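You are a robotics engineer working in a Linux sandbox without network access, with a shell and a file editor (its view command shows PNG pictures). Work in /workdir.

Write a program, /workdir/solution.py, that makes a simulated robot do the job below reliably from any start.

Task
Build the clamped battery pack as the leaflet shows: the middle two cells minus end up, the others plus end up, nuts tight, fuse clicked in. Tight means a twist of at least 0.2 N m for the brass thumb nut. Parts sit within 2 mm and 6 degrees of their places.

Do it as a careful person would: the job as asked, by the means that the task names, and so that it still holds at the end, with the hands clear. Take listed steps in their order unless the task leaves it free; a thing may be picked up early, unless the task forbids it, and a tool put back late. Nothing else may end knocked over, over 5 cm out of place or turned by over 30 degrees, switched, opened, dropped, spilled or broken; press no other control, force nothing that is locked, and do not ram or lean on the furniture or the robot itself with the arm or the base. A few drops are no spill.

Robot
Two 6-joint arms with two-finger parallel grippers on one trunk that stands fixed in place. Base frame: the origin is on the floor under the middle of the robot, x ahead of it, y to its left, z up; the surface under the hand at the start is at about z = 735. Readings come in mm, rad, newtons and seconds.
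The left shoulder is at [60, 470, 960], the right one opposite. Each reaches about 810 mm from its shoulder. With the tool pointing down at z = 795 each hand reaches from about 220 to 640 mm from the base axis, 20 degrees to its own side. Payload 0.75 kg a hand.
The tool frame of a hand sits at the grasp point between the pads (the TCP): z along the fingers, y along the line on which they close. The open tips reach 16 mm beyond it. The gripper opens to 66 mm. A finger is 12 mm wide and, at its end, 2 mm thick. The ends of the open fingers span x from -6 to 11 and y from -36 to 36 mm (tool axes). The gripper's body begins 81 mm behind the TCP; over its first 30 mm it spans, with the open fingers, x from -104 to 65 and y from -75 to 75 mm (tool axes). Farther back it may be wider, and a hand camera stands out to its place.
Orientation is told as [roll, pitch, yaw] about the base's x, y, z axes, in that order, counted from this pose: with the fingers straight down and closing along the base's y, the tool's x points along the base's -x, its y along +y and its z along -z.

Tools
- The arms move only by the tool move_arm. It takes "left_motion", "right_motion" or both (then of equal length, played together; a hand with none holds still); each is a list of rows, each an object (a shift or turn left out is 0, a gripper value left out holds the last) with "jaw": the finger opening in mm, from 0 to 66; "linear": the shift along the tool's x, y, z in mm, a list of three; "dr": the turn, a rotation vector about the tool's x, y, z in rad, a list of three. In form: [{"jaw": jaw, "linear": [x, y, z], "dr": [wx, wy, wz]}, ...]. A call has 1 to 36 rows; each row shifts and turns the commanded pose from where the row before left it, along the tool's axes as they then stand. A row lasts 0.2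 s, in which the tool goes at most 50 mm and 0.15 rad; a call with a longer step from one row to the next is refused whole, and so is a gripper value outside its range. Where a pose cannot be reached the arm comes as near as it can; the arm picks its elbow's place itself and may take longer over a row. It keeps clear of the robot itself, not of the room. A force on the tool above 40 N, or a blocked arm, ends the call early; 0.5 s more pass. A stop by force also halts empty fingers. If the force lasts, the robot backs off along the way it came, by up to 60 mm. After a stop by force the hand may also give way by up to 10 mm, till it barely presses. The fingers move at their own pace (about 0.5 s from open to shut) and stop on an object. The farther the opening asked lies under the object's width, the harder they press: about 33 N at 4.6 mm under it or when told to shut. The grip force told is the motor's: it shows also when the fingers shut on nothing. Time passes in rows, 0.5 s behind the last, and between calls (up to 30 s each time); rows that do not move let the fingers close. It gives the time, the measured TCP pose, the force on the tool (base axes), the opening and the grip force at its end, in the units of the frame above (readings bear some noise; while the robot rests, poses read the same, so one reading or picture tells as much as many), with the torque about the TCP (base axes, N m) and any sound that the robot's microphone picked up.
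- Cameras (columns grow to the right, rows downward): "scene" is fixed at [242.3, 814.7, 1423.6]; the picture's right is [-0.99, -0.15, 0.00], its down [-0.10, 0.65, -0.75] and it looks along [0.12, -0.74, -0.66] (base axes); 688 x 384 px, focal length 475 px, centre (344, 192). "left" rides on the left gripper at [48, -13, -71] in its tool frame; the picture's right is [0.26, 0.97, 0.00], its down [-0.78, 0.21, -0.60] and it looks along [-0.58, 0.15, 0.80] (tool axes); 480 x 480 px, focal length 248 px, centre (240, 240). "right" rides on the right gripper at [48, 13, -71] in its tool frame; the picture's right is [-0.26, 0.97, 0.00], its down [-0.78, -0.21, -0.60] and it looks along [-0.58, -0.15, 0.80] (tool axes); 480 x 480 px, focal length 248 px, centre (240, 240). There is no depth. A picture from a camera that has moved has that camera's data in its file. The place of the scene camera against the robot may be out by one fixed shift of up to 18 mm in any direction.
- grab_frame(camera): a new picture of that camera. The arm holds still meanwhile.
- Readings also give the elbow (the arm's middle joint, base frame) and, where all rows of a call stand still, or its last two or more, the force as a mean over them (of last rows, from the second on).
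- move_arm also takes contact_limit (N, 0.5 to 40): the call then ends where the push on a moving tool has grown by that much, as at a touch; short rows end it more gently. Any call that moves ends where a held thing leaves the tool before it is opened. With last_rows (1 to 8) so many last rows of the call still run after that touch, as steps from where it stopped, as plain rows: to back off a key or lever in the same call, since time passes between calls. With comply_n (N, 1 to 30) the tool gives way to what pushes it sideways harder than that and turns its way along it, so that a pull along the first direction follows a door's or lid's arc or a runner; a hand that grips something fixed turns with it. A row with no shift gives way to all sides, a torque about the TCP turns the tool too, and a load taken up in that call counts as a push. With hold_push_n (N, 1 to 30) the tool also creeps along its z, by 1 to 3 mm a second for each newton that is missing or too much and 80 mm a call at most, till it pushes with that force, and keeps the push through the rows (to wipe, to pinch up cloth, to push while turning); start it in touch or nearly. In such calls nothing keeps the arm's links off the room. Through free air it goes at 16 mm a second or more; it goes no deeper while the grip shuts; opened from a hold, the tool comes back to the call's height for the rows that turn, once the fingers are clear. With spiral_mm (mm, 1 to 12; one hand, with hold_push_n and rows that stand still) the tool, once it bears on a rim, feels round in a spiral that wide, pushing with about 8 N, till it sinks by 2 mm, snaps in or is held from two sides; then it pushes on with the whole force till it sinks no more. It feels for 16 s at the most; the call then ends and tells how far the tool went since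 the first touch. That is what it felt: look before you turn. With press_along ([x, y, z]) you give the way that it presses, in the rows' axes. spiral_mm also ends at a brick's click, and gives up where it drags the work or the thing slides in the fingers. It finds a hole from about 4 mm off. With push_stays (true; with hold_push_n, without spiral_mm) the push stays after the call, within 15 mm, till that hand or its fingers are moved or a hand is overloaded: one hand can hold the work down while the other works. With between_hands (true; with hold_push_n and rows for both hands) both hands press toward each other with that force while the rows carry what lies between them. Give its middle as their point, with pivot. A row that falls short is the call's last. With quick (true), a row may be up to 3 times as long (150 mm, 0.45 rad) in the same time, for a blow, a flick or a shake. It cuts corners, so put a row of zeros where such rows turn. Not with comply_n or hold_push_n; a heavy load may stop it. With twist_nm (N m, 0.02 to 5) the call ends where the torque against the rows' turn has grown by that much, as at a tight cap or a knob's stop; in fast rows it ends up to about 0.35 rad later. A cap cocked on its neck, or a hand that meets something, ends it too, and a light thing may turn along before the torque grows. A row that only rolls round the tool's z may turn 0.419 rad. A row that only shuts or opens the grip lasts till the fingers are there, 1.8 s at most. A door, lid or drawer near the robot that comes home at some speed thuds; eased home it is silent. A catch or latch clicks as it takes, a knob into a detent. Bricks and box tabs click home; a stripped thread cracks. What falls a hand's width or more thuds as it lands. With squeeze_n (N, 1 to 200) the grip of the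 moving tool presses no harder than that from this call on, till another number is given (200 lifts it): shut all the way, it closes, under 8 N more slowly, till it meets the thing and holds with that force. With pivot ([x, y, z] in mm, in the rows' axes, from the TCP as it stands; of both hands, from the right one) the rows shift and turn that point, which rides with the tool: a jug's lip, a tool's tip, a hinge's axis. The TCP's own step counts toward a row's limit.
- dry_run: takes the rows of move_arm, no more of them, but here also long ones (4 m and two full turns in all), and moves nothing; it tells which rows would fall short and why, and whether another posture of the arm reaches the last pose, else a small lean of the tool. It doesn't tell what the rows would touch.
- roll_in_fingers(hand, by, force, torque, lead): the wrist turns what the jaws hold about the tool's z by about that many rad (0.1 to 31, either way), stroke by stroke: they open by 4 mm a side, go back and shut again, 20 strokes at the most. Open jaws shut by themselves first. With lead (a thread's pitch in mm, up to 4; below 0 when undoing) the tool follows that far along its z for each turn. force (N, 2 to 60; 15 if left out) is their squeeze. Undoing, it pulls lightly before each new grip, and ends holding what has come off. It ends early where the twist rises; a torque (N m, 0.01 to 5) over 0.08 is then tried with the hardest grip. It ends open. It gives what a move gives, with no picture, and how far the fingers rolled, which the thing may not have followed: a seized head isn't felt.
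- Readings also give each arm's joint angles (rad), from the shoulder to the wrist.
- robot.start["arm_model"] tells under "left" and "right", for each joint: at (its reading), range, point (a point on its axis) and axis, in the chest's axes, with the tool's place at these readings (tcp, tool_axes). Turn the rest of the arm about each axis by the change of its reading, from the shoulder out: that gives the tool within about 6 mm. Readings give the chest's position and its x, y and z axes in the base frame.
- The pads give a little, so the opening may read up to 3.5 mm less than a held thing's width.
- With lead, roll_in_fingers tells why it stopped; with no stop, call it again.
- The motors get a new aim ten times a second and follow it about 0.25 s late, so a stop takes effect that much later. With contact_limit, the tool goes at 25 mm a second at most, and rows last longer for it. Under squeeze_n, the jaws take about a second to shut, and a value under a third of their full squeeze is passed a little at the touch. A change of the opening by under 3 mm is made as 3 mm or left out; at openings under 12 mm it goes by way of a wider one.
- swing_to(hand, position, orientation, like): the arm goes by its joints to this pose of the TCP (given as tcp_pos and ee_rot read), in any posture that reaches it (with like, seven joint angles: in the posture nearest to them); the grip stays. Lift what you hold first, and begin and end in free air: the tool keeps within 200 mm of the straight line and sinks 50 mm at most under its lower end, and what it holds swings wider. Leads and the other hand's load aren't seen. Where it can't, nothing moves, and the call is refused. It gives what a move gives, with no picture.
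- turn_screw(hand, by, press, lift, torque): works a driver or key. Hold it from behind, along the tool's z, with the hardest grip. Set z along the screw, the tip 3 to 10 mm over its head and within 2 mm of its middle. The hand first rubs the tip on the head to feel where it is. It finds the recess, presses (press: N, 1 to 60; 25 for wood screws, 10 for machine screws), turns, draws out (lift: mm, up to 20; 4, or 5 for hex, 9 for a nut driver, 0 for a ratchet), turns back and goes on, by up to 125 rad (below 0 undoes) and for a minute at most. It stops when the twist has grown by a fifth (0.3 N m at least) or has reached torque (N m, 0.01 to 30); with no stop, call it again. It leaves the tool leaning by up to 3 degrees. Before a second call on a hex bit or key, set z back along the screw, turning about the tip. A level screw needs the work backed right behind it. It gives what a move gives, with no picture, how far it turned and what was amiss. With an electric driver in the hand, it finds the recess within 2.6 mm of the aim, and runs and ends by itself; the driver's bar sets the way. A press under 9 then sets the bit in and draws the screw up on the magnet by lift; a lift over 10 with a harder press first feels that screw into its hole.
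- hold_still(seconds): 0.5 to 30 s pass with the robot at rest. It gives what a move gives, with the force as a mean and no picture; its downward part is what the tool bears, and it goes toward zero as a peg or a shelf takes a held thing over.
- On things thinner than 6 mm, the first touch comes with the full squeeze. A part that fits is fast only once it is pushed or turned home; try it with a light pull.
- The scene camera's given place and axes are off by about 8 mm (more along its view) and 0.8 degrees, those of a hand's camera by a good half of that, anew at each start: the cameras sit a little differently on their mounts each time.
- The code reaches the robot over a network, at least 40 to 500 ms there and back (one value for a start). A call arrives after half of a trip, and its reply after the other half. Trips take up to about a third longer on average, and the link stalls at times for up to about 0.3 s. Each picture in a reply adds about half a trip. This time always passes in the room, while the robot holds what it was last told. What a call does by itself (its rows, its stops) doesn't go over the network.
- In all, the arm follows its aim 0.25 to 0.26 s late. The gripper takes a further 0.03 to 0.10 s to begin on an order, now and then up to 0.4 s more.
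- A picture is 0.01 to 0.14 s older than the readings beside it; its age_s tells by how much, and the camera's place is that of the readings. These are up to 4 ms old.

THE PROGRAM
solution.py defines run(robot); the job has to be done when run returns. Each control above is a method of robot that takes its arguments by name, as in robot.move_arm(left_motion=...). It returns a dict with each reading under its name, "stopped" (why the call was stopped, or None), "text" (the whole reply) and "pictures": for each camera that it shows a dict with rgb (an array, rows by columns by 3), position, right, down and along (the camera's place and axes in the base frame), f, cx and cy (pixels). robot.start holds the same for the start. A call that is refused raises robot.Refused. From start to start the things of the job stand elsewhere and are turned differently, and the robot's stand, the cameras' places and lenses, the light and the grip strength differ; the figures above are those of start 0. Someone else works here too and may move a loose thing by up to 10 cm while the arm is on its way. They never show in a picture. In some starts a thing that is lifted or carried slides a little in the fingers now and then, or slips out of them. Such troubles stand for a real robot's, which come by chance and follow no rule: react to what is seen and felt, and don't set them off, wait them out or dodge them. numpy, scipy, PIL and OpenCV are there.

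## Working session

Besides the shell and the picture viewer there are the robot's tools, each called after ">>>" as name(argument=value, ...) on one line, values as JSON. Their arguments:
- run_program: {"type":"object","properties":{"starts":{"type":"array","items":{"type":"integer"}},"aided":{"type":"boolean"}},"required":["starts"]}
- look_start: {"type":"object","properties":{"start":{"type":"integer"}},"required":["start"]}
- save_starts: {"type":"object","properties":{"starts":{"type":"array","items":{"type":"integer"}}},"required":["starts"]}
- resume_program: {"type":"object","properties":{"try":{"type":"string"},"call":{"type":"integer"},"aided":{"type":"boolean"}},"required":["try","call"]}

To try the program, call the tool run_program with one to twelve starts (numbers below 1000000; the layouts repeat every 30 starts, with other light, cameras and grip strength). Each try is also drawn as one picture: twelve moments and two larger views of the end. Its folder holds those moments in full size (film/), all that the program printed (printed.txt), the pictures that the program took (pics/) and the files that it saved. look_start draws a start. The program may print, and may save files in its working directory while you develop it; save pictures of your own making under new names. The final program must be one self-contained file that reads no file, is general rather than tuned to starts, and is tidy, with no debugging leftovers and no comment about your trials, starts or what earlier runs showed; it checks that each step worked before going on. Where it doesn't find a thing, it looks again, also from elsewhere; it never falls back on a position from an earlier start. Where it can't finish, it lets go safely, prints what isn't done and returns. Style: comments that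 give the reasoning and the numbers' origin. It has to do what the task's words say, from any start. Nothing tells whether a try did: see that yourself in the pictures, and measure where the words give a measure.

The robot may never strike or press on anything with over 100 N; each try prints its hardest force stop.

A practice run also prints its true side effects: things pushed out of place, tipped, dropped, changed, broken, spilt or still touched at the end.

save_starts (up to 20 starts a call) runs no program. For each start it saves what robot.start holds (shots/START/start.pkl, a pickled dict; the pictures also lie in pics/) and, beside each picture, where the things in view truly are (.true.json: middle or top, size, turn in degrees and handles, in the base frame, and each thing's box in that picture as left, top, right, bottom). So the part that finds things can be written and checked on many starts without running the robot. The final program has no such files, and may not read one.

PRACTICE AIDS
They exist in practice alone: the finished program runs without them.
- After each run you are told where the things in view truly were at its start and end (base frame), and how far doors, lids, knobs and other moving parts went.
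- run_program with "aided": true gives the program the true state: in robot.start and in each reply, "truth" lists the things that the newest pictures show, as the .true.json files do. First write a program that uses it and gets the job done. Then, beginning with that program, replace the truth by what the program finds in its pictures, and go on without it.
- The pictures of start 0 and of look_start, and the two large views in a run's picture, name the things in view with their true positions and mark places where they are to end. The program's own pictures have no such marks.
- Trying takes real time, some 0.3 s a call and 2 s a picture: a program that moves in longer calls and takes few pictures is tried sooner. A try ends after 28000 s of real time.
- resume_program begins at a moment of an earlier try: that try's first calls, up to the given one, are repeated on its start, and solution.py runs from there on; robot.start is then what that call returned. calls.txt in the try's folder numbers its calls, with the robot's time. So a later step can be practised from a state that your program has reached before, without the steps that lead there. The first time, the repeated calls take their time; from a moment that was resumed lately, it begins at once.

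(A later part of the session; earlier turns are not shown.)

```bash
cd /workdir && cat src/d_vision.py
```

```text
# ---------------------------------------------------------------------------
# Vision.  A part is found by its colour and outline, then its edges are
# fitted to the picture to a fraction of a pixel.
# ---------------------------------------------------------------------------
SIGHT_RANGE = 470.0       # farther off, a pixel covers 2 mm and the small parts blur
GLARE = 215               # of 255, in all three colours
MAP_PITCH = 2.0
MAP = np.stack(np.meshgrid(*(np.arange(*span, MAP_PITCH) for span in BENCH), indexing='ij'), -1)


class Fit:
    """A shape's pose in a camera's frame, and what the picture alone says about it."""

    def __init__(self, view, place, slope, misfit, share, shown):
        self.arm, self.joints, self.place = view.arm, view.joints, place
        self.share = share       # of the edges that should show, so many were found
        self.shown = shown       # of all edges that face the camera, so many are not hidden
        self.merit = share - np.abs(misfit).mean() / 2
        basis, self.root = np.linalg.qr(slope)
        self.offset = basis.T @ misfit

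    def misfit(self, place):
        """Six numbers, in standard deviations, for how badly another pose would match the picture."""
        return self.root @ unstep(inv(self.place) @ place) - self.offset

    @property
    def pose(self):
        return self.arm.camera_at(self.joints, self.arm.errors) @ self.place


def good(fit, share=0.8, shown=0.4):
    return fit is not None and fit.share > share and fit.shown > shown


def agreed(spreads, sightings):
    """The step from a guess that suits several pictures best.  A sighting is a fit and the guess in its frame."""
    return best_step(lambda six: np.concatenate([six / spreads]
                                                + [fit.misfit(at @ step(six)) for fit, at in sightings]))


def best_of(fits):
    return max((fit for fit in fits if fit), key=lambda fit: fit.merit, default=None)


class View:
    """One picture of a hand camera."""

    def __init__(self, picture, arm, hiding=(1, -1)):
        self.picture, self.rgb, self.focal = picture, picture['rgb'], picture['f']
        self.centre = np.array([picture['cx'], picture['cy']]) - 0.5
        self.arm, self.joints, self.jaw = arm, arm.joints, arm.jaw
        self.smooth = cv2.GaussianBlur(self.rgb.astype('f4'), (0, 0), 0.6)
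        self.covered, self.colours, self.images = np.zeros(self.rgb.shape[:2], 'u1'), {}, {}
        for corners in finger_hulls(self.jaw) if arm.mount is not None else ():
            if np.sign(corners[:, 1].mean()) in hiding:
                self.cover(carry(inv(arm.mount), corners), 3)

    @property
    def camera(self):
        return self.arm.camera_at(self.joints, self.arm.errors)

    def cover(self, points, margin):
        """Leave out what a convex thing with these corners (camera frame) covers."""
        cv2.fillConvexPoly(self.covered, self.hull(points), 1)
        cv2.polylines(self.covered, [self.hull(points)], True, 1, 2 * margin)

    def hull(self, points):
        return cv2.convexHull(np.clip(self.pixels(points), -3000, 3000).round().astype('i4'))

    def pixels(self, points):
        return points[..., :2] / np.maximum(points[..., 2:], 1) * self.focal + self.centre

    def shows(self, pixels):
        inside = ((pixels > 3) & (pixels < np.array(self.covered.shape[::-1]) - 4)).all(-1)
        column, row = np.moveaxis(np.where(inside[..., None], pixels + 0.5, 0).astype(int), -1, 0)
        return inside & (self.covered[row, column] == 0)

    def faces(self, point):
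        seen = carry(inv(self.camera), point)
        return norm(seen) < SIGHT_RANGE and np.abs(seen[:2]).max() < seen[2] * 1.1

    def outline(self, shape, place, blockers=()):
        """The edge samples that should show: points, pixels, normals in the picture, and weights."""
        eye = inv(place)[:3, 3]
        points, tangents, weights = shape.samples(eye)
        seen = carry(place, points)
        pixels = self.pixels(seen)
        keep = self.shows(pixels) & (seen[:, 2] > 10) & ~shape.hides(points, eye)
        for other, at in blockers:
            keep &= ~other.hides(carry(inv(at), seen), inv(at)[:3, 3], 0.3)
        along = unit(self.pixels(carry(place, points + 0.1 * tangents)) - pixels)
        return points[keep], pixels[keep], along[keep, ::-1] * (1, -1), weights[keep]

    def edge_images(self, shape):
        """The channels in which to look for a shape's edges, and the grain of those.

        The grain is the edge's direction at each pixel, as cosine and sine of twice its angle.  It fades off the edges.
        """
        copper = shape in PLATES
        if copper not in self.images:
            # Brightness and two colour differences.  Copper has dark sides and reflections, so its hue counts most.
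            image = cv2.transform(self.smooth, np.array([[.33, .34, .33], [1, -1, 0], [.4, .4, -.8]], 'f4'))
            if copper:
                image = np.dstack([image[..., :2] / 2, 200 * image[..., 1] / (self.smooth[..., :2].sum(2) + 20)])
            blurred = cv2.GaussianBlur(image, (0, 0), 1.0)
            across, down = cv2.Sobel(blurred, -1, 1, 0) / 8, cv2.Sobel(blurred, -1, 0, 1) / 8
            xx, yy, xy = (across ** 2).sum(2), (down ** 2).sum(2), (across * down).sum(2)
            grain = np.dstack([xx - yy, 2 * xy]) * ((1 - self.covered) / (xx + yy + 6))[..., None]
            self.images = {copper: (image, grain)}
        return self.images[copper]

    def seek_edges(self, shape, pixels, normals, reach):
        """Offset and contrast of the most likely edge within `reach` pixels along each normal."""
        offsets = np.arange(-2 * reach - 3, 2 * reach + 4) * 0.5
        profile = 0
        for aside in (-1, 0, 1):
            at = (pixels + normals[:, ::-1] * (aside, -aside))[:, None] + normals[:, None] * offsets[:, None]
            profile = profile + cv2.remap(self.edge_images(shape)[0], at.astype('f4'), None, cv2.INTER_CUBIC,
                                          borderMode=cv2.BORDER_REPLICATE) / 3
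        rise, offsets = norm(profile[:, 2:] - profile[:, :-2], axis=2), offsets[2:-2]
        peak = (rise[:, 1:-1] >= rise[:, :-2]) & (rise[:, 1:-1] > rise[:, 2:])
        score = peak * np.sqrt(rise[:, 1:-1]) * np.exp(-0.7 * (offsets / reach) ** 2)
        rows, best = np.arange(len(pixels)), score.argmax(1)
        before, top, after = (rise[rows, best + k] for k in range(3))
        found = score[rows, best] > 0
        fraction = 0.25 * (before - after) / np.minimum(before - 2 * top + after, -1e-6)       # a parabola's vertex
        return found * (offsets[best] + fraction), found * top

    def fit(self, shape, guess, prior, blockers=(), reaches=(4, 3, 2, 2)):
        """Move a shape from a guess (camera frame) till its edges lie on the picture's.  None if too little shows."""
        place = guess
        for reach in reaches:
            points, pixels, normals, weights = self.outline(shape, place, blockers)
            if len(points) < 10:
                return None
            offsets, contrast = self.seek_edges(shape, pixels, normals, reach)
            goals = (pixels * normals).sum(1) + offsets
            for turn in range(4):
                seen = carry(place, points)
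                misfit = goals - (self.pixels(seen) * normals).sum(1)
                slope = np.c_[normals, -(normals * seen[:, :2]).sum(1) / seen[:, 2]] * self.focal / seen[:, 2:]
                slope = slope @ place[:3, :3]
                # Faint edges and outliers count less.  Neighbours err alike, hence all of 0.8 px a sample.
                trust = np.sqrt(weights / (1 + 25 / (contrast ** 2 + 1e-9)) / (1 + (4 * misfit / reach) ** 2)) / 0.8
                slope = np.c_[slope, np.cross(points, slope)] * trust[:, None]
                if turn < 3:
                    place = place @ step(np.linalg.solve(slope.T @ slope + prior, slope.T @ (misfit * trust)
                                                         - prior @ unstep(inv(guess) @ place)))
        found = (np.abs(misfit) < 1) & (contrast > 4)
        # Sunlight on bare metal blooms over the edges round it, so an edge that is missing there says little.
        glare = self.sample(self.smooth, place[None], points)[0].min(1) > GLARE
        share = weights @ found / (weights @ (1 - 0.8 * (glare & ~found)))
        return Fit(self, place, slope, misfit * trust, share, weights.sum() / shape.samples(inv(place)[:3, 3])[2].sum())

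    def match(self, shape, places, blockers=()):
        """For many nearby poses (camera frame): how well the picture's edges run along the shape's."""
        points, _, normals, weights = self.outline(shape, places[len(places) // 2], blockers)
        if len(points) < 10:
            return np.zeros(len(places))
        wanted = np.c_[normals[:, 0] ** 2 - normals[:, 1] ** 2, 2 * normals.prod(1)]
        wanted *= (weights / weights.sum())[:, None]
        grain, wanted = self.edge_images(shape)[1], wanted.ravel().astype('f4')
        return np.concatenate([self.sample(grain, part, points).reshape(len(part), -1) @ wanted
                               for part in np.array_split(places, len(places) // 300 + 1)])

    def sample(self, image, places, points):
        """An image's values where a shape's points fall, for each of its poses."""
        x, y, z = np.swapaxes(places[:, :3], 0, 1).astype('f4') @ np.c_[points, np.ones(len(points))].T.astype('f4')
        scale, (across, down) = float(self.focal) / np.maximum(z, 1), self.centre.tolist()
        return cv2.remap(image, x * scale + across, y * scale + down, cv2.INTER_LINEAR)

    def sight(self, shape, guess, span, sink=1.0, lean=0.005, blockers=()):
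        """Fit a thing that rests within `span` mm of a pose (base frame).

        Its height and tilt are taken as known to `sink` mm and `lean` rad.
        """
        camera, middle = inv(self.camera), carry(guess, shape.middle)
        still = shape.ends == 0 and abs(guess[2, 2]) > 0.9
        across = np.linspace(-span, span, 13)
        turns = [0] if still else np.linspace(-1, 1, 7) * min(0.2, span / norm(shape.middle - shape.skin, axis=1).max())
        tries = grid(across, across, sink * np.array([-1.5, 0, 1.5] if sink > 3 else [0]), turns)
        places = camera @ pose(tries[:, :3] + middle, about(2, tries[:, 3])) @ pose(-middle) @ guess
        scores, fits = self.match(shape, places, [(other, camera @ at) for other, at in blockers]), []
        # From close by the steps span several pixels, and the best of them may put an edge on its neighbour.
        for _ in range(4 if norm(carry(camera, middle)) < 200 else 1):
            best = scores.argmax()
            fits.append(self.refine(shape, self.camera @ places[best], spread((span, span, sink), (lean, lean, 0.1)),
                                    blockers, (6, 4, 3, 2, 2) if sink > 3 else (3, 2, 2)))
            if good(fits[-1], 0.93, 0):
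                break
            scores[norm(tries[:, :2] - tries[best, :2], axis=1) < span / 5] = -1
        return best_of(fits)

    def refine(self, shape, guess, prior, blockers, reaches=(3, 2, 2)):
        """Fit a thing from a close guess.  The guess, its prior and the blockers are in the base frame."""
        camera, axes = inv(self.camera), np.kron(np.eye(2), guess[:3, :3])
        return self.fit(shape, camera @ guess, axes.T @ prior @ axes,
                        [(other, camera @ at) for other, at in blockers], reaches)

    def sight_held(self, shape, grip, doubt, blockers=()):
        """Fit the thing in the fingers.

        Between flat pads it can only shift along x and z and turn about y; `doubt` gives by about how much.
        """
        # A finger hides some of it only where the thing or the camera stands out past that finger.
        across = np.append(carry(grip, shape.skin)[:, 1], self.arm.mount[1, 3])
        view = View(self.picture, self.arm, [side for side in (1, -1) if (side * across).max() > self.jaw / 2 + 2])
        camera, pitches = inv(self.camera), (0.8, 0.8, 0.02)
        tries = grid(*(np.arange(-n, n + 1) * pitch for n, pitch in zip(3 * (np.array(doubt) // pitches), pitches)))
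        moves = pose(np.insert(tries[:, :2], 1, 0, 1), about(1, tries[:, 2]))
        places = camera @ self.arm.hand_at(self.joints) @ moves @ grip
        blockers = [(other, camera @ at) for other, at in blockers]
        # Where the picture leaves it open, the thing has most likely not moved.
        place = places[(view.match(shape, places, blockers) - 0.015 * norm(tries / doubt, axis=1)).argmax()]
        slope = jacobian(lambda six: unstep(grip @ step(six) @ inv(grip)), np.zeros(6))[1]
        skew = 0.06 if shape is FUSE else 0.008       # the fuse's ends are too narrow for the pads to square it
        prior = spread((doubt[0], 0.3, doubt[1] / 2), (skew, doubt[2] / 2, skew))
        return view.fit(shape, place, slope.T @ prior @ slope, blockers, (3, 2, 2))

    @property
    def tint(self):
        """Log of red over green, of blue over green, and of brightness, each against the bench's wood."""
        red, green, blue = np.moveaxis(np.log(self.smooth + 4) - self.arm.wood.astype('f4'), -1, 0)
        return red - green, blue - green, (red + green + blue) / 3

    def colour(self, name):
        """1 where a pixel has this colour, -1 where not.  Limits lie between the parts' measured tints."""
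        if not self.colours:
            red, blue, bright = self.tint
            glare = self.smooth[..., 0] > 246        # on copper and brass, red saturates first
            self.colours = {'wood': (np.abs(red) < 0.075) & (np.abs(blue) < 0.11) & (bright > -0.8),
                            'grey': (blue > 0.13) & (blue < 0.42) & (red < -0.03),
                            'white': (blue > 0.06) & (blue < 0.42) & (red < 0.03) & (bright > -0.35),
                            'purple': blue > 0.48,
                            'orange': (red > 0.13) & (blue < 0) | glare & (blue < 0.12),
                            'yellow': (blue < -0.2) & (red < 0.22) | glare & (red < 0),
                            'warm': (blue < 0.06) & (bright > -0.8) | (red > 0.13) & (blue < 0) | glare & (blue < 0.12)}
        return (2 * self.colours[name].astype('f4') - 1) * (1 - self.covered)

    def overhead(self, image, z):
        """An image of this picture laid on the MAP, as if all in it lay so high over the bench."""
        (left, front), size = MAP[0, 0], MAP.shape[1::-1]
        plane = inv(self.camera)[:3] @ [[0, MAP_PITCH, left], [MAP_PITCH, 0, front], [0, 0, TABLE + z], [0, 0, 1]]
        lens = np.c_[np.eye(3, 2) * self.focal, [*self.centre, 1]]
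        eye, along = self.camera[:3, 3], self.camera[:3, 2]
        x, y, z = MAP[:, :1, 0] - eye[0], MAP[:1, :, 1] - eye[1], TABLE - eye[2]
        near = (x ** 2 + z ** 2 < SIGHT_RANGE ** 2 - y ** 2) & (x * along[0] + z * along[2] > 30 - y * along[1])
        return cv2.warpPerspective(image, lens @ plane, size, flags=cv2.INTER_LINEAR | cv2.WARP_INVERSE_MAP) * near

    def bare(self):
        """Where on the MAP this picture shows bare bench: the colour of wood, and no edges near."""
        shade = cv2.GaussianBlur(self.tint[2], (0, 0), 1.0)
        rough = np.hypot(cv2.Sobel(shade, -1, 1, 0), cv2.Sobel(shade, -1, 0, 1)) / 8 > 0.035
        plain = (self.colour('wood') > 0) & ~rough
        return self.overhead(cv2.erode(plain.astype('f4'), np.ones((5, 5))), 0) > 0.9

    def clear_of(self, things):
        """1 where the picture shows none of these things, else 0."""
        clear = np.ones(self.covered.shape, 'u1')
        for thing in things:
            for corners in thing.shape.hulls:
                seen = carry(inv(self.camera) @ thing.pose, corners)
                if seen[:, 2].min() > 10:
                    cv2.fillConvexPoly(clear, self.hull(seen), 0)
        return clear

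    def without(self, things, shape):
        """This picture, for matching a shape to only those edges that these things do not explain."""
        view, (image, grain) = copy.copy(self), self.edge_images(shape)
        left = np.ones(self.covered.shape, 'u1')
        for thing in things:
            for pixel in self.outline(thing.shape, inv(self.camera) @ thing.pose)[1].round().astype(int):
                cv2.circle(left, pixel.tolist(), 2, 0, -1)
        view.images = {shape in PLATES: (image, grain * left[..., None])}
        return view

    def candidates(self, stance, known):
        """Poses on the bench where a stance's pattern of colour shows, the best first."""
        scores, yaws = np.zeros((2, *MAP.shape[:2]))
        for yaw, score in pattern_scores(stance, [self], known):
            yaws[score > scores] = yaw
            scores = np.maximum(score, scores)
        found = []
        while len(found) < 8 and scores.max() > 0.4:
            best = np.unravel_index(scores.argmax(), scores.shape)
            found.append(flat(*MAP[best], TABLE, yaws[best]))
            scores[norm(MAP - MAP[best], axis=2) < (40 if stance.shape in SLABS else 14)] = 0
        return found

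    def polarity(self, at, blockers):
        """Above 0 where a cell at this pose has its black band at the minus end, below 0 where at the other."""
        place = inv(self.camera) @ at
        eye = inv(place)[:3, 3]
        facing = math.atan2(eye[1], eye[0]) + np.linspace(-0.8, 0.8, 9)
        votes = 0
        for z, way in ((4.5, -1), (60.5, 1)):
            points = np.c_[9 * np.cos(facing), 9 * np.sin(facing), np.full(9, z)]
            seen = carry(place, points)
            keep = self.shows(self.pixels(seen))
            for other, where in blockers:
                keep &= ~other.hides(carry(inv(where) @ at, points), inv(where)[:3] @ self.camera[:, 3], 1)
            wide = min(4, 6 * self.focal * norm(eye[:2]) / norm(seen[4]) ** 2)       # the band, in pixels
            votes += way * wide * keep @ self.sample(self.colour('purple'), place[None], points)[0] / 9
        return votes

    def copper(self, plate, at):
        """1 if a plate's face shows at this pose, -1 if not.

        An empty pocket has the same outline, but grey plastic or the cells' caps in it.  Copper may be pale as wood.
        """
        points = np.vstack([circle(4) + (x, y) for x in ((-12, 12) if plate is WIDE else (0,)) for y in (-12, 12)])
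        return self.sample(self.colour('warm'), (inv(self.camera) @ at)[None], np.insert(points, 2, 4, axis=1)).mean()

    def likeness(self, stance, at):
        """How well the picture shows a stance's pattern at this pose: 1 is perfect."""
        place = (inv(self.camera) @ at)[None]
        return sum(weight * self.sample(self.colour(name), place, np.insert(points, 2, z, axis=1)).mean()
                   for name, z, points, weight in stance.pattern)


def pattern_scores(stance, views, known=()):
    """Yaw by yaw, how well the pictures show a stance's pattern at each cell of the MAP, beside the known things."""
    clear = {view: view.clear_of(known) for view in views}
    layers = [(sum(view.overhead(view.colour(name) * clear[view], z) for view in views), points, weight / len(views))
              for name, z, points, weight in stance.pattern]
    for yaw in [0] if stance.round else np.arange(0, math.pi, (5 if stance.shape in SLABS else 10) * DEG):
        score = 0
        for layer, points, weight in layers:
            cells = np.round(points @ rot(Z * yaw)[:2, :2].T / MAP_PITCH).astype(int)
            half = np.abs(cells).max()
            padded, (rows, columns) = np.pad(layer, half), layer.shape
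            score = score + sum(padded[i:i + rows, j:j + columns] for i, j in cells + half) * (weight / len(cells))
        yield yaw, score


def locate(shape, guess, views):
    """Fit a thing to several pictures at once, which fixes its height and tilt.  Gives its share and its pose."""
    at = guess
    for reach in (4, 4, 3, 3, 2, 2):
        fits = {view: fit for view in views if (fit := view.refine(shape, at, spread(0.3, 0.005), [], [reach]))}
        at = guess @ agreed((3, 3, 3, 0.03, 0.03, 0.1), [(fit, inv(view.camera) @ guess) for view, fit in fits.items()])
    return np.mean([fit.share for fit in fits.values()]) if len(fits) > 1 else 0, at


def find_mount(views, sign):
    """The camera's pose in the hand frame, from the fingers at several openings."""
    along, right = unit(np.array([-0.578, 0.152 * sign, 0.802])), np.array([0.256 * sign, 0.967, 0])   # from the task
    right = unit(right - along * (along @ right))
    told = inv(pose((48, -13 * sign, -71), np.c_[right, np.cross(along, right), along])) @ TCP_TO_HAND
    hand = told
    for span in (17, 2):
        places = hand @ pose(grid(*[np.linspace(-span, span, 21)] * 3))
        hand = places[sum(view.match(finger_edges(view.jaw), places) for view in views).argmax()]
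    fits = [view.fit(finger_edges(view.jaw), hand, spread(5, 0.05)) for view in views]
    if min(fit.share if fit else 0 for fit in fits) < 0.5:
        raise Trouble('the fingers do not show clearly')
    # The mount's turn is told to about a third of a degree, its place only to several mm.
    misfit = lambda six: np.concatenate([unstep(inv(told) @ hand @ step(six)) / np.repeat([6, 0.006], 3)]
                                        + [fit.misfit(hand @ step(six)) for fit in fits])
    return inv(hand @ best_step(misfit))


def find_wood(views):
    """The bench's colour in one camera: most of what it sees of the middle of the bench is bare wood."""
    samples = []
    for view in views:
        seen = carry(inv(view.camera), grid(np.arange(280, 620, 10), np.arange(0, 350, 10), [TABLE]))
        column, row = view.pixels(seen)[view.shows(view.pixels(seen)) & (seen[:, 2] > 10)].round().astype(int).T
        samples.append(view.smooth[row, column])
    return np.median(np.log(np.vstack(samples) + 4), 0)


def calibrate(arms, stays):
    """Fit the arms' errors to all sightings.

    A stay is a thing with the fits made while it stood untouched.  It stands
    level at a known height, so only its place and turn on the bench are free.
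    """
    fits = [fit for stay in stays for fit in stay.fits]
    owner = np.array([k for k, stay in enumerate(stays) for _ in stay.fits])
    camera = np.array([arms.index(fit.arm) for fit in fits])
    joints, roots, offsets, undo = (np.array(list(map(get, fits))) for get in (
        lambda f: f.joints, lambda f: f.root, lambda f: f.offset, lambda f: inv(f.place)))

    def misfits(error, move):
        cameras = np.zeros((len(fits), 4, 4))
        for k, arm in enumerate(arms):
            cameras[camera == k] = arm.camera_at(joints[camera == k], arm.errors + error)
        poses = np.array([stay.pose for stay in stays])
        poses = pose(poses[:, :3, 3] + (*move[:2], 0), rot(Z * move[2]) @ poses[:, :3, :3])
        return (roots @ unstep(undo @ inv(cameras) @ poses[owner])[..., None])[..., 0] - offsets

    count = len(ERROR_SPREAD)
    for _ in range(5):
        off, slope = jacobian(lambda v: misfits(v[:count], v[count:]).ravel(), np.zeros(count + 3))
        off, slope = off.reshape(-1, 6), slope.reshape(len(fits), 6, -1)
        badness = (off ** 2).sum(1)
        trust = 1 / np.sqrt(1 + badness / max(12, 2 * np.median(badness)))      # a wrong match must not count
        full = np.zeros((len(fits), 6, 2 * count + 3 * len(stays)))
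        for row, part, k, j in zip(full, slope, camera, owner):
            row[:, k * count:(k + 1) * count], row[:, 2 * count + 3 * j:][:, :3] = part[:, :count], part[:, count:]
        full = (full * trust[:, None, None]).reshape(6 * len(fits), -1)
        hold = np.r_[ERROR_SPREAD, ERROR_SPREAD, np.tile([50, 50, 0.1], len(stays))] ** -2.0
        known = np.r_[arms[0].errors, arms[1].errors, np.zeros(3 * len(stays))]
        change = -np.linalg.solve(full.T @ full + np.diag(hold), full.T @ (off * trust[:, None]).ravel() + hold * known)
        for k, arm in enumerate(arms):
            arm.errors = arm.errors + change[k * count:(k + 1) * count]
        for stay, (x, y, yaw) in zip(stays, change[2 * count:].reshape(-1, 3)):
            stay.pose = pose(stay.pose[:3, 3] + (x, y, 0), rot(Z * yaw) @ stay.pose[:3, :3])
```

```bash
cd /workdir && cat src/e_world.py && export OMP_NUM_THREADS=1 OPENBLAS_NUM_THREADS=1 && python3 m87.py "[dict(mode='r',zs=0.01,ts=0.0001)]"
```

```text
# ---------------------------------------------------------------------------
# What is on the bench.
# ---------------------------------------------------------------------------
class Thing:
    def __init__(self, shape, at, askew=False):
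        self.shape, self.pose = shape, at
        self.fits = []           # the sightings since it was last touched
        self.grip = None         # its pose in the hand frame, while it is held
        self.seat = None         # its pose in the pack, once it is built in
        self.askew = askew       # it has fallen onto something else, so its height and tilt are only roughly known
        self.handled = False     # once it has been held, pictures are no longer asked which way round it is
        self.twists = [0, 0]     # of a nut, the two highest that were read in tightening it

    @property
    def middle(self):
        return carry(self.pose, self.shape.middle)

    @property
    def skin(self):
        return carry(self.pose, self.shape.skin)

    @property
    def underside(self):
        """How high over the bench its lowest point is."""
        return self.skin[:, 2].min() - TABLE

    @property
    def stacked(self):
        """Whether it is a plate higher than the rack, and so on copper or orange, where its edges are faint."""
        return self.shape in PLATES and self.middle[2] > TABLE + RACK + 4

    def footprint(self):
        """The part of the MAP under it."""
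        corners = (self.skin[:, 1::-1] - MAP[0, 0, ::-1]) / MAP_PITCH
        return cv2.fillConvexPoly(np.zeros(MAP.shape[:2], 'u1'), cv2.convexHull(corners.round().astype('i4')), 1) > 0


def distance_to(region):
    """For each cell of the MAP, how far off the nearest cell of a region is."""
    return cv2.distanceTransform((~region).astype('u1'), cv2.DIST_L2, 5) * MAP_PITCH


def levelled(at, like):
    """A measured pose, with the height and tilt of the pose that it is known to resemble."""
    return pose((*at[:2, 3], like[2, 3]), rot(Z * yaw_of(at @ inv(like))) @ like[:3, :3])


class World:
    """The parts that have been found, and the lie of the bench round them."""

    def __init__(self, arms):
        self.arms, self.things = arms, []
        self.stays = []                              # things, each with its sightings at one place
        self.bare = np.zeros(MAP.shape[:2], bool)    # where there is nothing but the bench and loose parts
        self.relief = np.zeros((0, 3))               # points on top of whatever else there is
        self.last_seen = {}                          # for each shape, where one of them went missing

    def all(self, shape):
        return [thing for thing in self.things if thing.shape is shape]

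    def others(self, but):
        """All things but this one.  The pack stands for all that is built into it."""
        return [thing for thing in self.things
                if thing is not but and (thing.seat is None or not but or but.shape is not PACK)]

    def with_only(self, things):
        """A world to plan in that has just these things."""
        world = copy.copy(self)
        world.things = list(things)
        return world

    def missing(self):
        return [shape for shape, count in COUNTS.items() if len(self.all(shape)) < count]

    def touch(self, thing):
        """The thing may be moved from now on, so later sightings do not go with the earlier ones."""
        if thing in self.stays:
            stay = self.stays[self.stays.index(thing)] = Thing(thing.shape, thing.pose)
            stay.fits, thing.fits = thing.fits, []

    def calibrate(self):
        if any(stay.fits for stay in self.stays):
            calibrate(self.arms, [stay for stay in self.stays if stay.fits])

    def blockers(self, but, at):
        """What may hide a thing at this pose: the other things near it, and the block or stand that it is in."""
        near = [(thing.shape, thing.pose) for thing in self.others(but) if norm(thing.middle[:2] - at[:2, 3]) < 150]
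        if but.shape is CELL and abs(carry(at, CELL.middle)[2] - TABLE - BLOCK_FLOOR - CELL.middle[2]) < 2:
            near.append((WELL, flat(*at[:2, 3], TABLE)))
        if but.shape is FUSE and at[2, 2] > 0.9 and abs(at[2, 3] - TABLE - FUSE_STAND) < 2:
            near.append((STAND, at))
        return near

    def sight(self, view, thing, span, sink=1.0, lean=0.005):
        if thing.askew:
            sink, lean = 4.0, 0.1
        return view.sight(thing.shape, thing.pose, span, sink, lean, self.blockers(thing, thing.pose))

    def find_bearings(self, views):
        """Calibrate roughly on the four big parts, which can be told even from a camera that is 6 degrees out."""
        stays = []
        for stance in STANCES[:len(SLABS)]:
            fits = {view: best_of(view.sight(stance.shape, at @ rest, 10, sink=10, lean=0.05)
                                  for at in view.candidates(stance, [])[:3] for rest in stance.rests) for view in views}
            fits = {view: fit for view, fit in fits.items() if good(fit, 0.85, 0.6)}
            if fits:
                first = best_of(fits.values()).pose
                stays.append(Thing(stance.shape, flat(*first[:2, 3], TABLE, yaw_of(first))))
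                for view, fit in fits.items():
                    if stance.shape.ends == 2 and fit.pose[:3, 0] @ first[:3, 0] < 0:
                        fit = view.fit(stance.shape, fit.place @ EITHER_WAY[1], spread(5, 0.05))
                    stays[-1].fits.append(fit)
        if stays:
            calibrate(self.arms, stays)

    def discover(self, shape, views, usual=True, askew=False):
        """Add the things of this shape that the pictures show, the most convincing first."""
        options = []
        for stance in STANCES:
            for view in views if stance.shape is shape and (askew or stance.usual == usual) else ():
                for at in view.candidates(stance, self.things):
                    if askew and norm(at[:2, 3] - self.last_seen[shape][:2]) > 130:
                        continue
                    if min(norm((at[:3, 3] - shoulder(arm.sign))[:2]) for arm in self.arms) > 765:
                        continue       # no hand gets so far; the leaflet there has drawings of the parts
                    if any(stance is other and norm((at - spot)[:2, 3]) < 6
                           and (weight > 0.25 or abs(at[:3, 0] @ spot[:3, 0]) > 0.95)
                           for weight, other, spot, _ in options):
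                        continue       # this has been tried from another picture
                    fits = {self.sight(view, Thing(shape, pose(Z * 5 * askew) @ at @ rest, askew), 6): rest
                            for rest in stance.rests}
                    fit = best_of(fits)
                    if good(fit, 0.72, 0.3):
                        thing = Thing(shape, fit.pose if askew else levelled(fit.pose, at @ fits[fit]), askew)
                        at = thing.pose @ inv(fits[fit])
                        self.orient(thing, views)
                        options.append((self.weigh(thing, stance, at, views), stance, at, thing))
        before = len(self.things)
        for weight, _, _, thing in sorted(options, key=lambda option: -option[0]):
            if weight > 0.25 and shape in self.missing() and not self.overlaps(thing):
                self.things.append(thing)
                self.stays += [] if askew else [thing]
        if len(self.things) > before and shape in self.missing():       # the new ones explain what they hide
            self.discover(shape, views, usual, askew)

    def rummage(self, shape, views):
        """Look for a thing that lies or leans on others.  It may have their colour, so edges count most."""
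        lost, options = self.last_seen[shape][:2], []
        hosts = [thing for thing in self.things if norm(thing.middle[:2] - lost) < 190]
        tops = {4 * round((carry(host.pose, host.shape.hulls[0])[:, 2].max() - TABLE) / 4) for host in hosts}
        rest, near = [view.without(hosts, shape) for view in views], norm(MAP - lost, axis=2) < 150
        for stance in [mishap for usual in on_bench(shape) for mishap in usual.mishaps(tops | {RACK, BLOCK_TOP})]:
            for yaw, score in pattern_scores(stance, views):
                likely = near & (score > 0.3)
                for way in stance.rests if likely.any() else ():
                    places = pose(np.insert(MAP[likely], 2, TABLE, axis=1), rot(Z * yaw)) @ way
                    edges = np.mean([view.match(shape, inv(view.camera) @ places) for view in rest], 0)
                    options.append(max(zip(edges + score[likely] / 3, places), key=lambda option: option[0]))
        taken = self.solids(None)
        for score, at in sorted(options, key=lambda option: -option[0])[:60]:
            thing = Thing(shape, at)
            under = taken[norm(taken[:, :2] - thing.middle[:2], axis=1) < 4, 2].max(initial=TABLE)
            if score > 0.4 and under < thing.middle[2]:
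                gap = TABLE + thing.underside - under       # it cannot float just over what is under its middle
                share, thing.pose = locate(shape, pose(-Z * gap * (gap < 9)) @ at, views)
                if share > (0.6 if thing.stacked else 0.75) and under < thing.middle[2]:
                    return self.things.append(thing)

    def review(self, views):
        """Forget the loose things that these pictures should show and do not, and add those that are missing."""
        for thing in [thing for thing in self.things if thing.seat is None and thing.grip is None]:
            fits = [self.sight(view, thing, 5) for view in views if view.faces(thing.middle)]
            fits = [fit for fit in fits if good(fit, 0, 0.6)]
            if fits and not any(good(fit, 0.6) for fit in fits):
                self.forget(thing)
        for usual, askew in ((True, False), (False, False), (False, True)):
            for shape in self.missing():
                if not askew or shape in self.last_seen:
                    self.discover(shape, views, usual, askew)
        self.chart(views)

    def forget(self, thing):
        self.touch(thing)
        self.things = [other for other in self.things if other is not thing]
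        self.last_seen[thing.shape] = thing.middle

    def weigh(self, thing, stance, at, views):
        """The evidence for a thing.  A true part has its edges and colours in every picture that shows its place."""
        total, par = 0, 0.7 if thing.shape is CELL else 0.8       # a cell's cap may glare so that its rings do not show
        for view in views:
            fit = self.sight(view, thing, 3) if view.faces(thing.middle) else None
            if fit and fit.shown > 0.3:
                likeness = view.likeness(stance, fit.pose @ inv(thing.pose) @ at) / fit.shown ** 0.5
                evidence = fit.shown * (2 * (fit.share - par) + max(likeness - 0.45, -0.35))      # glare spoils colours
                # Within 20 degrees or so of a cell's axis, that glare hides all of it.
                if thing.shape is CELL and evidence < 0:
                    evidence *= min(1, norm(unit(inv(fit.place)[:3, 3] - Z * 65)[:2]) / 0.4) ** 2
                total += evidence
                if good(fit):
                    thing.fits.append(fit)
        return total

    def overlaps(self, thing):
        """Whether it would take up another thing's room.  One that lies askew may have its rim on another."""
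        inner = distance_to(~thing.footprint())
        inner = inner > (0.8 * inner.max() if thing.askew else 3)
        return any((inner & other.footprint()).any() for other in self.things if other.grip is None)

    def orient(self, thing, views):
        """Some parts look much the same when turned.  Takes the turned pose if the pictures speak for it; tells so."""
        if thing.handled or thing.shape not in LOOKALIKE:
            return False
        turned, votes = thing.pose @ LOOKALIKE[thing.shape], 0
        blockers = self.blockers(thing, thing.pose)
        for view in views:
            fits = [view.sight(thing.shape, at, 3, blockers=blockers)
                    for at in (thing.pose, turned) if view.faces(thing.middle)]
            if fits and all(good(fit, 0.5, 0.3) for fit in fits):
                votes += (view.polarity(fits[0].pose, blockers) if thing.shape is CELL
                          else fits[0].shown * (fits[0].merit - fits[1].merit))
        if votes < 0:
            thing.pose, thing.fits = turned, []
        return votes < 0

    def chart(self, views):
        """Map the bare bench.  All else is taken to rise from its edge as steeply as the leaflet, 4 in 1."""
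        self.bare |= np.any([view.bare() for view in views], 0)
        # The leaflet stands at the back, and the tallest of the other things are bottles of 88 mm.
        tallest = np.select([MAP[..., 0] < 250, MAP[..., 0] < 600], [0.0, 90.0], 300.0)
        for thing in self.things:
            near = distance_to(thing.footprint())
            if thing.underside < 2:
                self.bare |= near < 12               # its shadow, and the bench that it hides
            elif thing.seat is None and thing.grip is None:
                self.bare &= near > 8
                tallest[near < 30] = RACK / 2 if thing.shape in PLATES else BLOCK_TOP  # the rails are under the plates
        self.bare = cv2.morphologyEx(self.bare.astype('u1'), cv2.MORPH_CLOSE, np.ones((5, 5))) > 0  # specks are grain
        self.relief = np.dstack([MAP, np.minimum(4 * distance_to(self.bare) - 16, tallest)])[::4, ::4].reshape(-1, 3)
        self.relief = self.relief[self.relief[:, 2] > 0] + Z * TABLE

    def solids(self, but):
        """Points on all things but this one."""
        return np.vstack([thing.skin for thing in self.others(but)] + [np.zeros((0, 3))])

    def spots(self, thing, rest, margin):
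        """Poses in which a thing could be set down, resting so, with this much bare bench round it."""
        taken = np.any([~self.bare] + [other.footprint() for other in self.others(thing)], 0)
        free = distance_to(taken | (MAP[..., 0] < 245))
        any_way = thing.shape.ends == 0 and abs(rest[2, 2]) > 0.5
        yaws = [0] if any_way else np.arange(16) * math.pi / 8
        x, y, yaw = grid(np.arange(265, 560, 12), np.arange(-220, 400, 12), yaws).T
        spots = pose(np.c_[x, y, 0 * x + TABLE], about(2, yaw)) @ rest
        for point in thing.shape.skin[::len(thing.shape.skin) // 150 + 1]:
            cells = ((spots[:, :2, :3] @ point + spots[:, :2, 3] - MAP[0, 0]) / MAP_PITCH).round().astype(int)
            spots = spots[free[cells[:, 0], cells[:, 1]] > margin]
        return spots
{'mode': 'r', 'zs': 0.01, 'ts': 0.0001}
0 narrow [[-0.4, 0.1, 0.5], [-0.5, 0.0, 0.5], [-1.4, -0.1, 1.5], [-0.0, -0.0, 0.0]] ex [0.55 0.57 0.59 0.62 0.62 0.63 0.66] inl [0.62 0.68 0.71] 20
    bad | 56/177 1.31 z0.0 (1.00) | 161/113 1.78 z0.0 (0.95) | 60/141 3.58 z0.0 (0.81) | 131/153 1.27 z-0.0 (1.00)
0 wide [[-0.6, -0.2, 0.3], [-0.5, -0.0, 0.4], [-1.0, -0.1, 0.4], [-0.0, -0.0, 0.0]] ex [0.57 0.57 0.59 0.59 0.61 0.64 0.7 ] inl [0.58 0.59 0.73] 21
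    bad | 33/223 1.43 z0.0 (0.91) | 67/161 1.14 z-0.0 (0.54) | 165/177 2.26 z0.0 (0.87)
1 narrow [[-0.5, -0.1, 0.4], [-0.7, 0.1, 0.4], [-0.9, -0.1, 0.6], [-0.0, 0.0, 0.0]] ex [0.53 0.54 0.56 0.56 0.68 0.76 0.77] inl [0.67 0.75 0.75] 24
    bad | 168/610 3.75 z0.0 (0.92) | 96/630 1.33 z0.0 (0.88) | 170/533 1.39 z0.0 (0.79)
1 wide [[-0.4, 0.2, 0.7], [-0.5, -0.0, 0.6], [-0.7, 0.0, 0.5], [-0.0, 0.0, 0.0]] ex [0.66 0.66 0.68 0.69 0.69 0.7  0.92] inl [0.71 0.71 0.75] 16
    bad | 168/475 1.03 z0.0 (1.00) | 168/518 0.96 z0.0 (1.00) | 96/643 4.74 z0.0 (0.58) | 67/511 3.30 z0.0 (0.33) | 156/439 0.95 z0.0 (0.88) | 96/695 0.89 z0.0 (0.92) | 156/474 1.16 z0.0 (0.92) | 168/546 3.89 z-0.0 (0.38) | 96/630 4.37 z0.0 (0.58)
```

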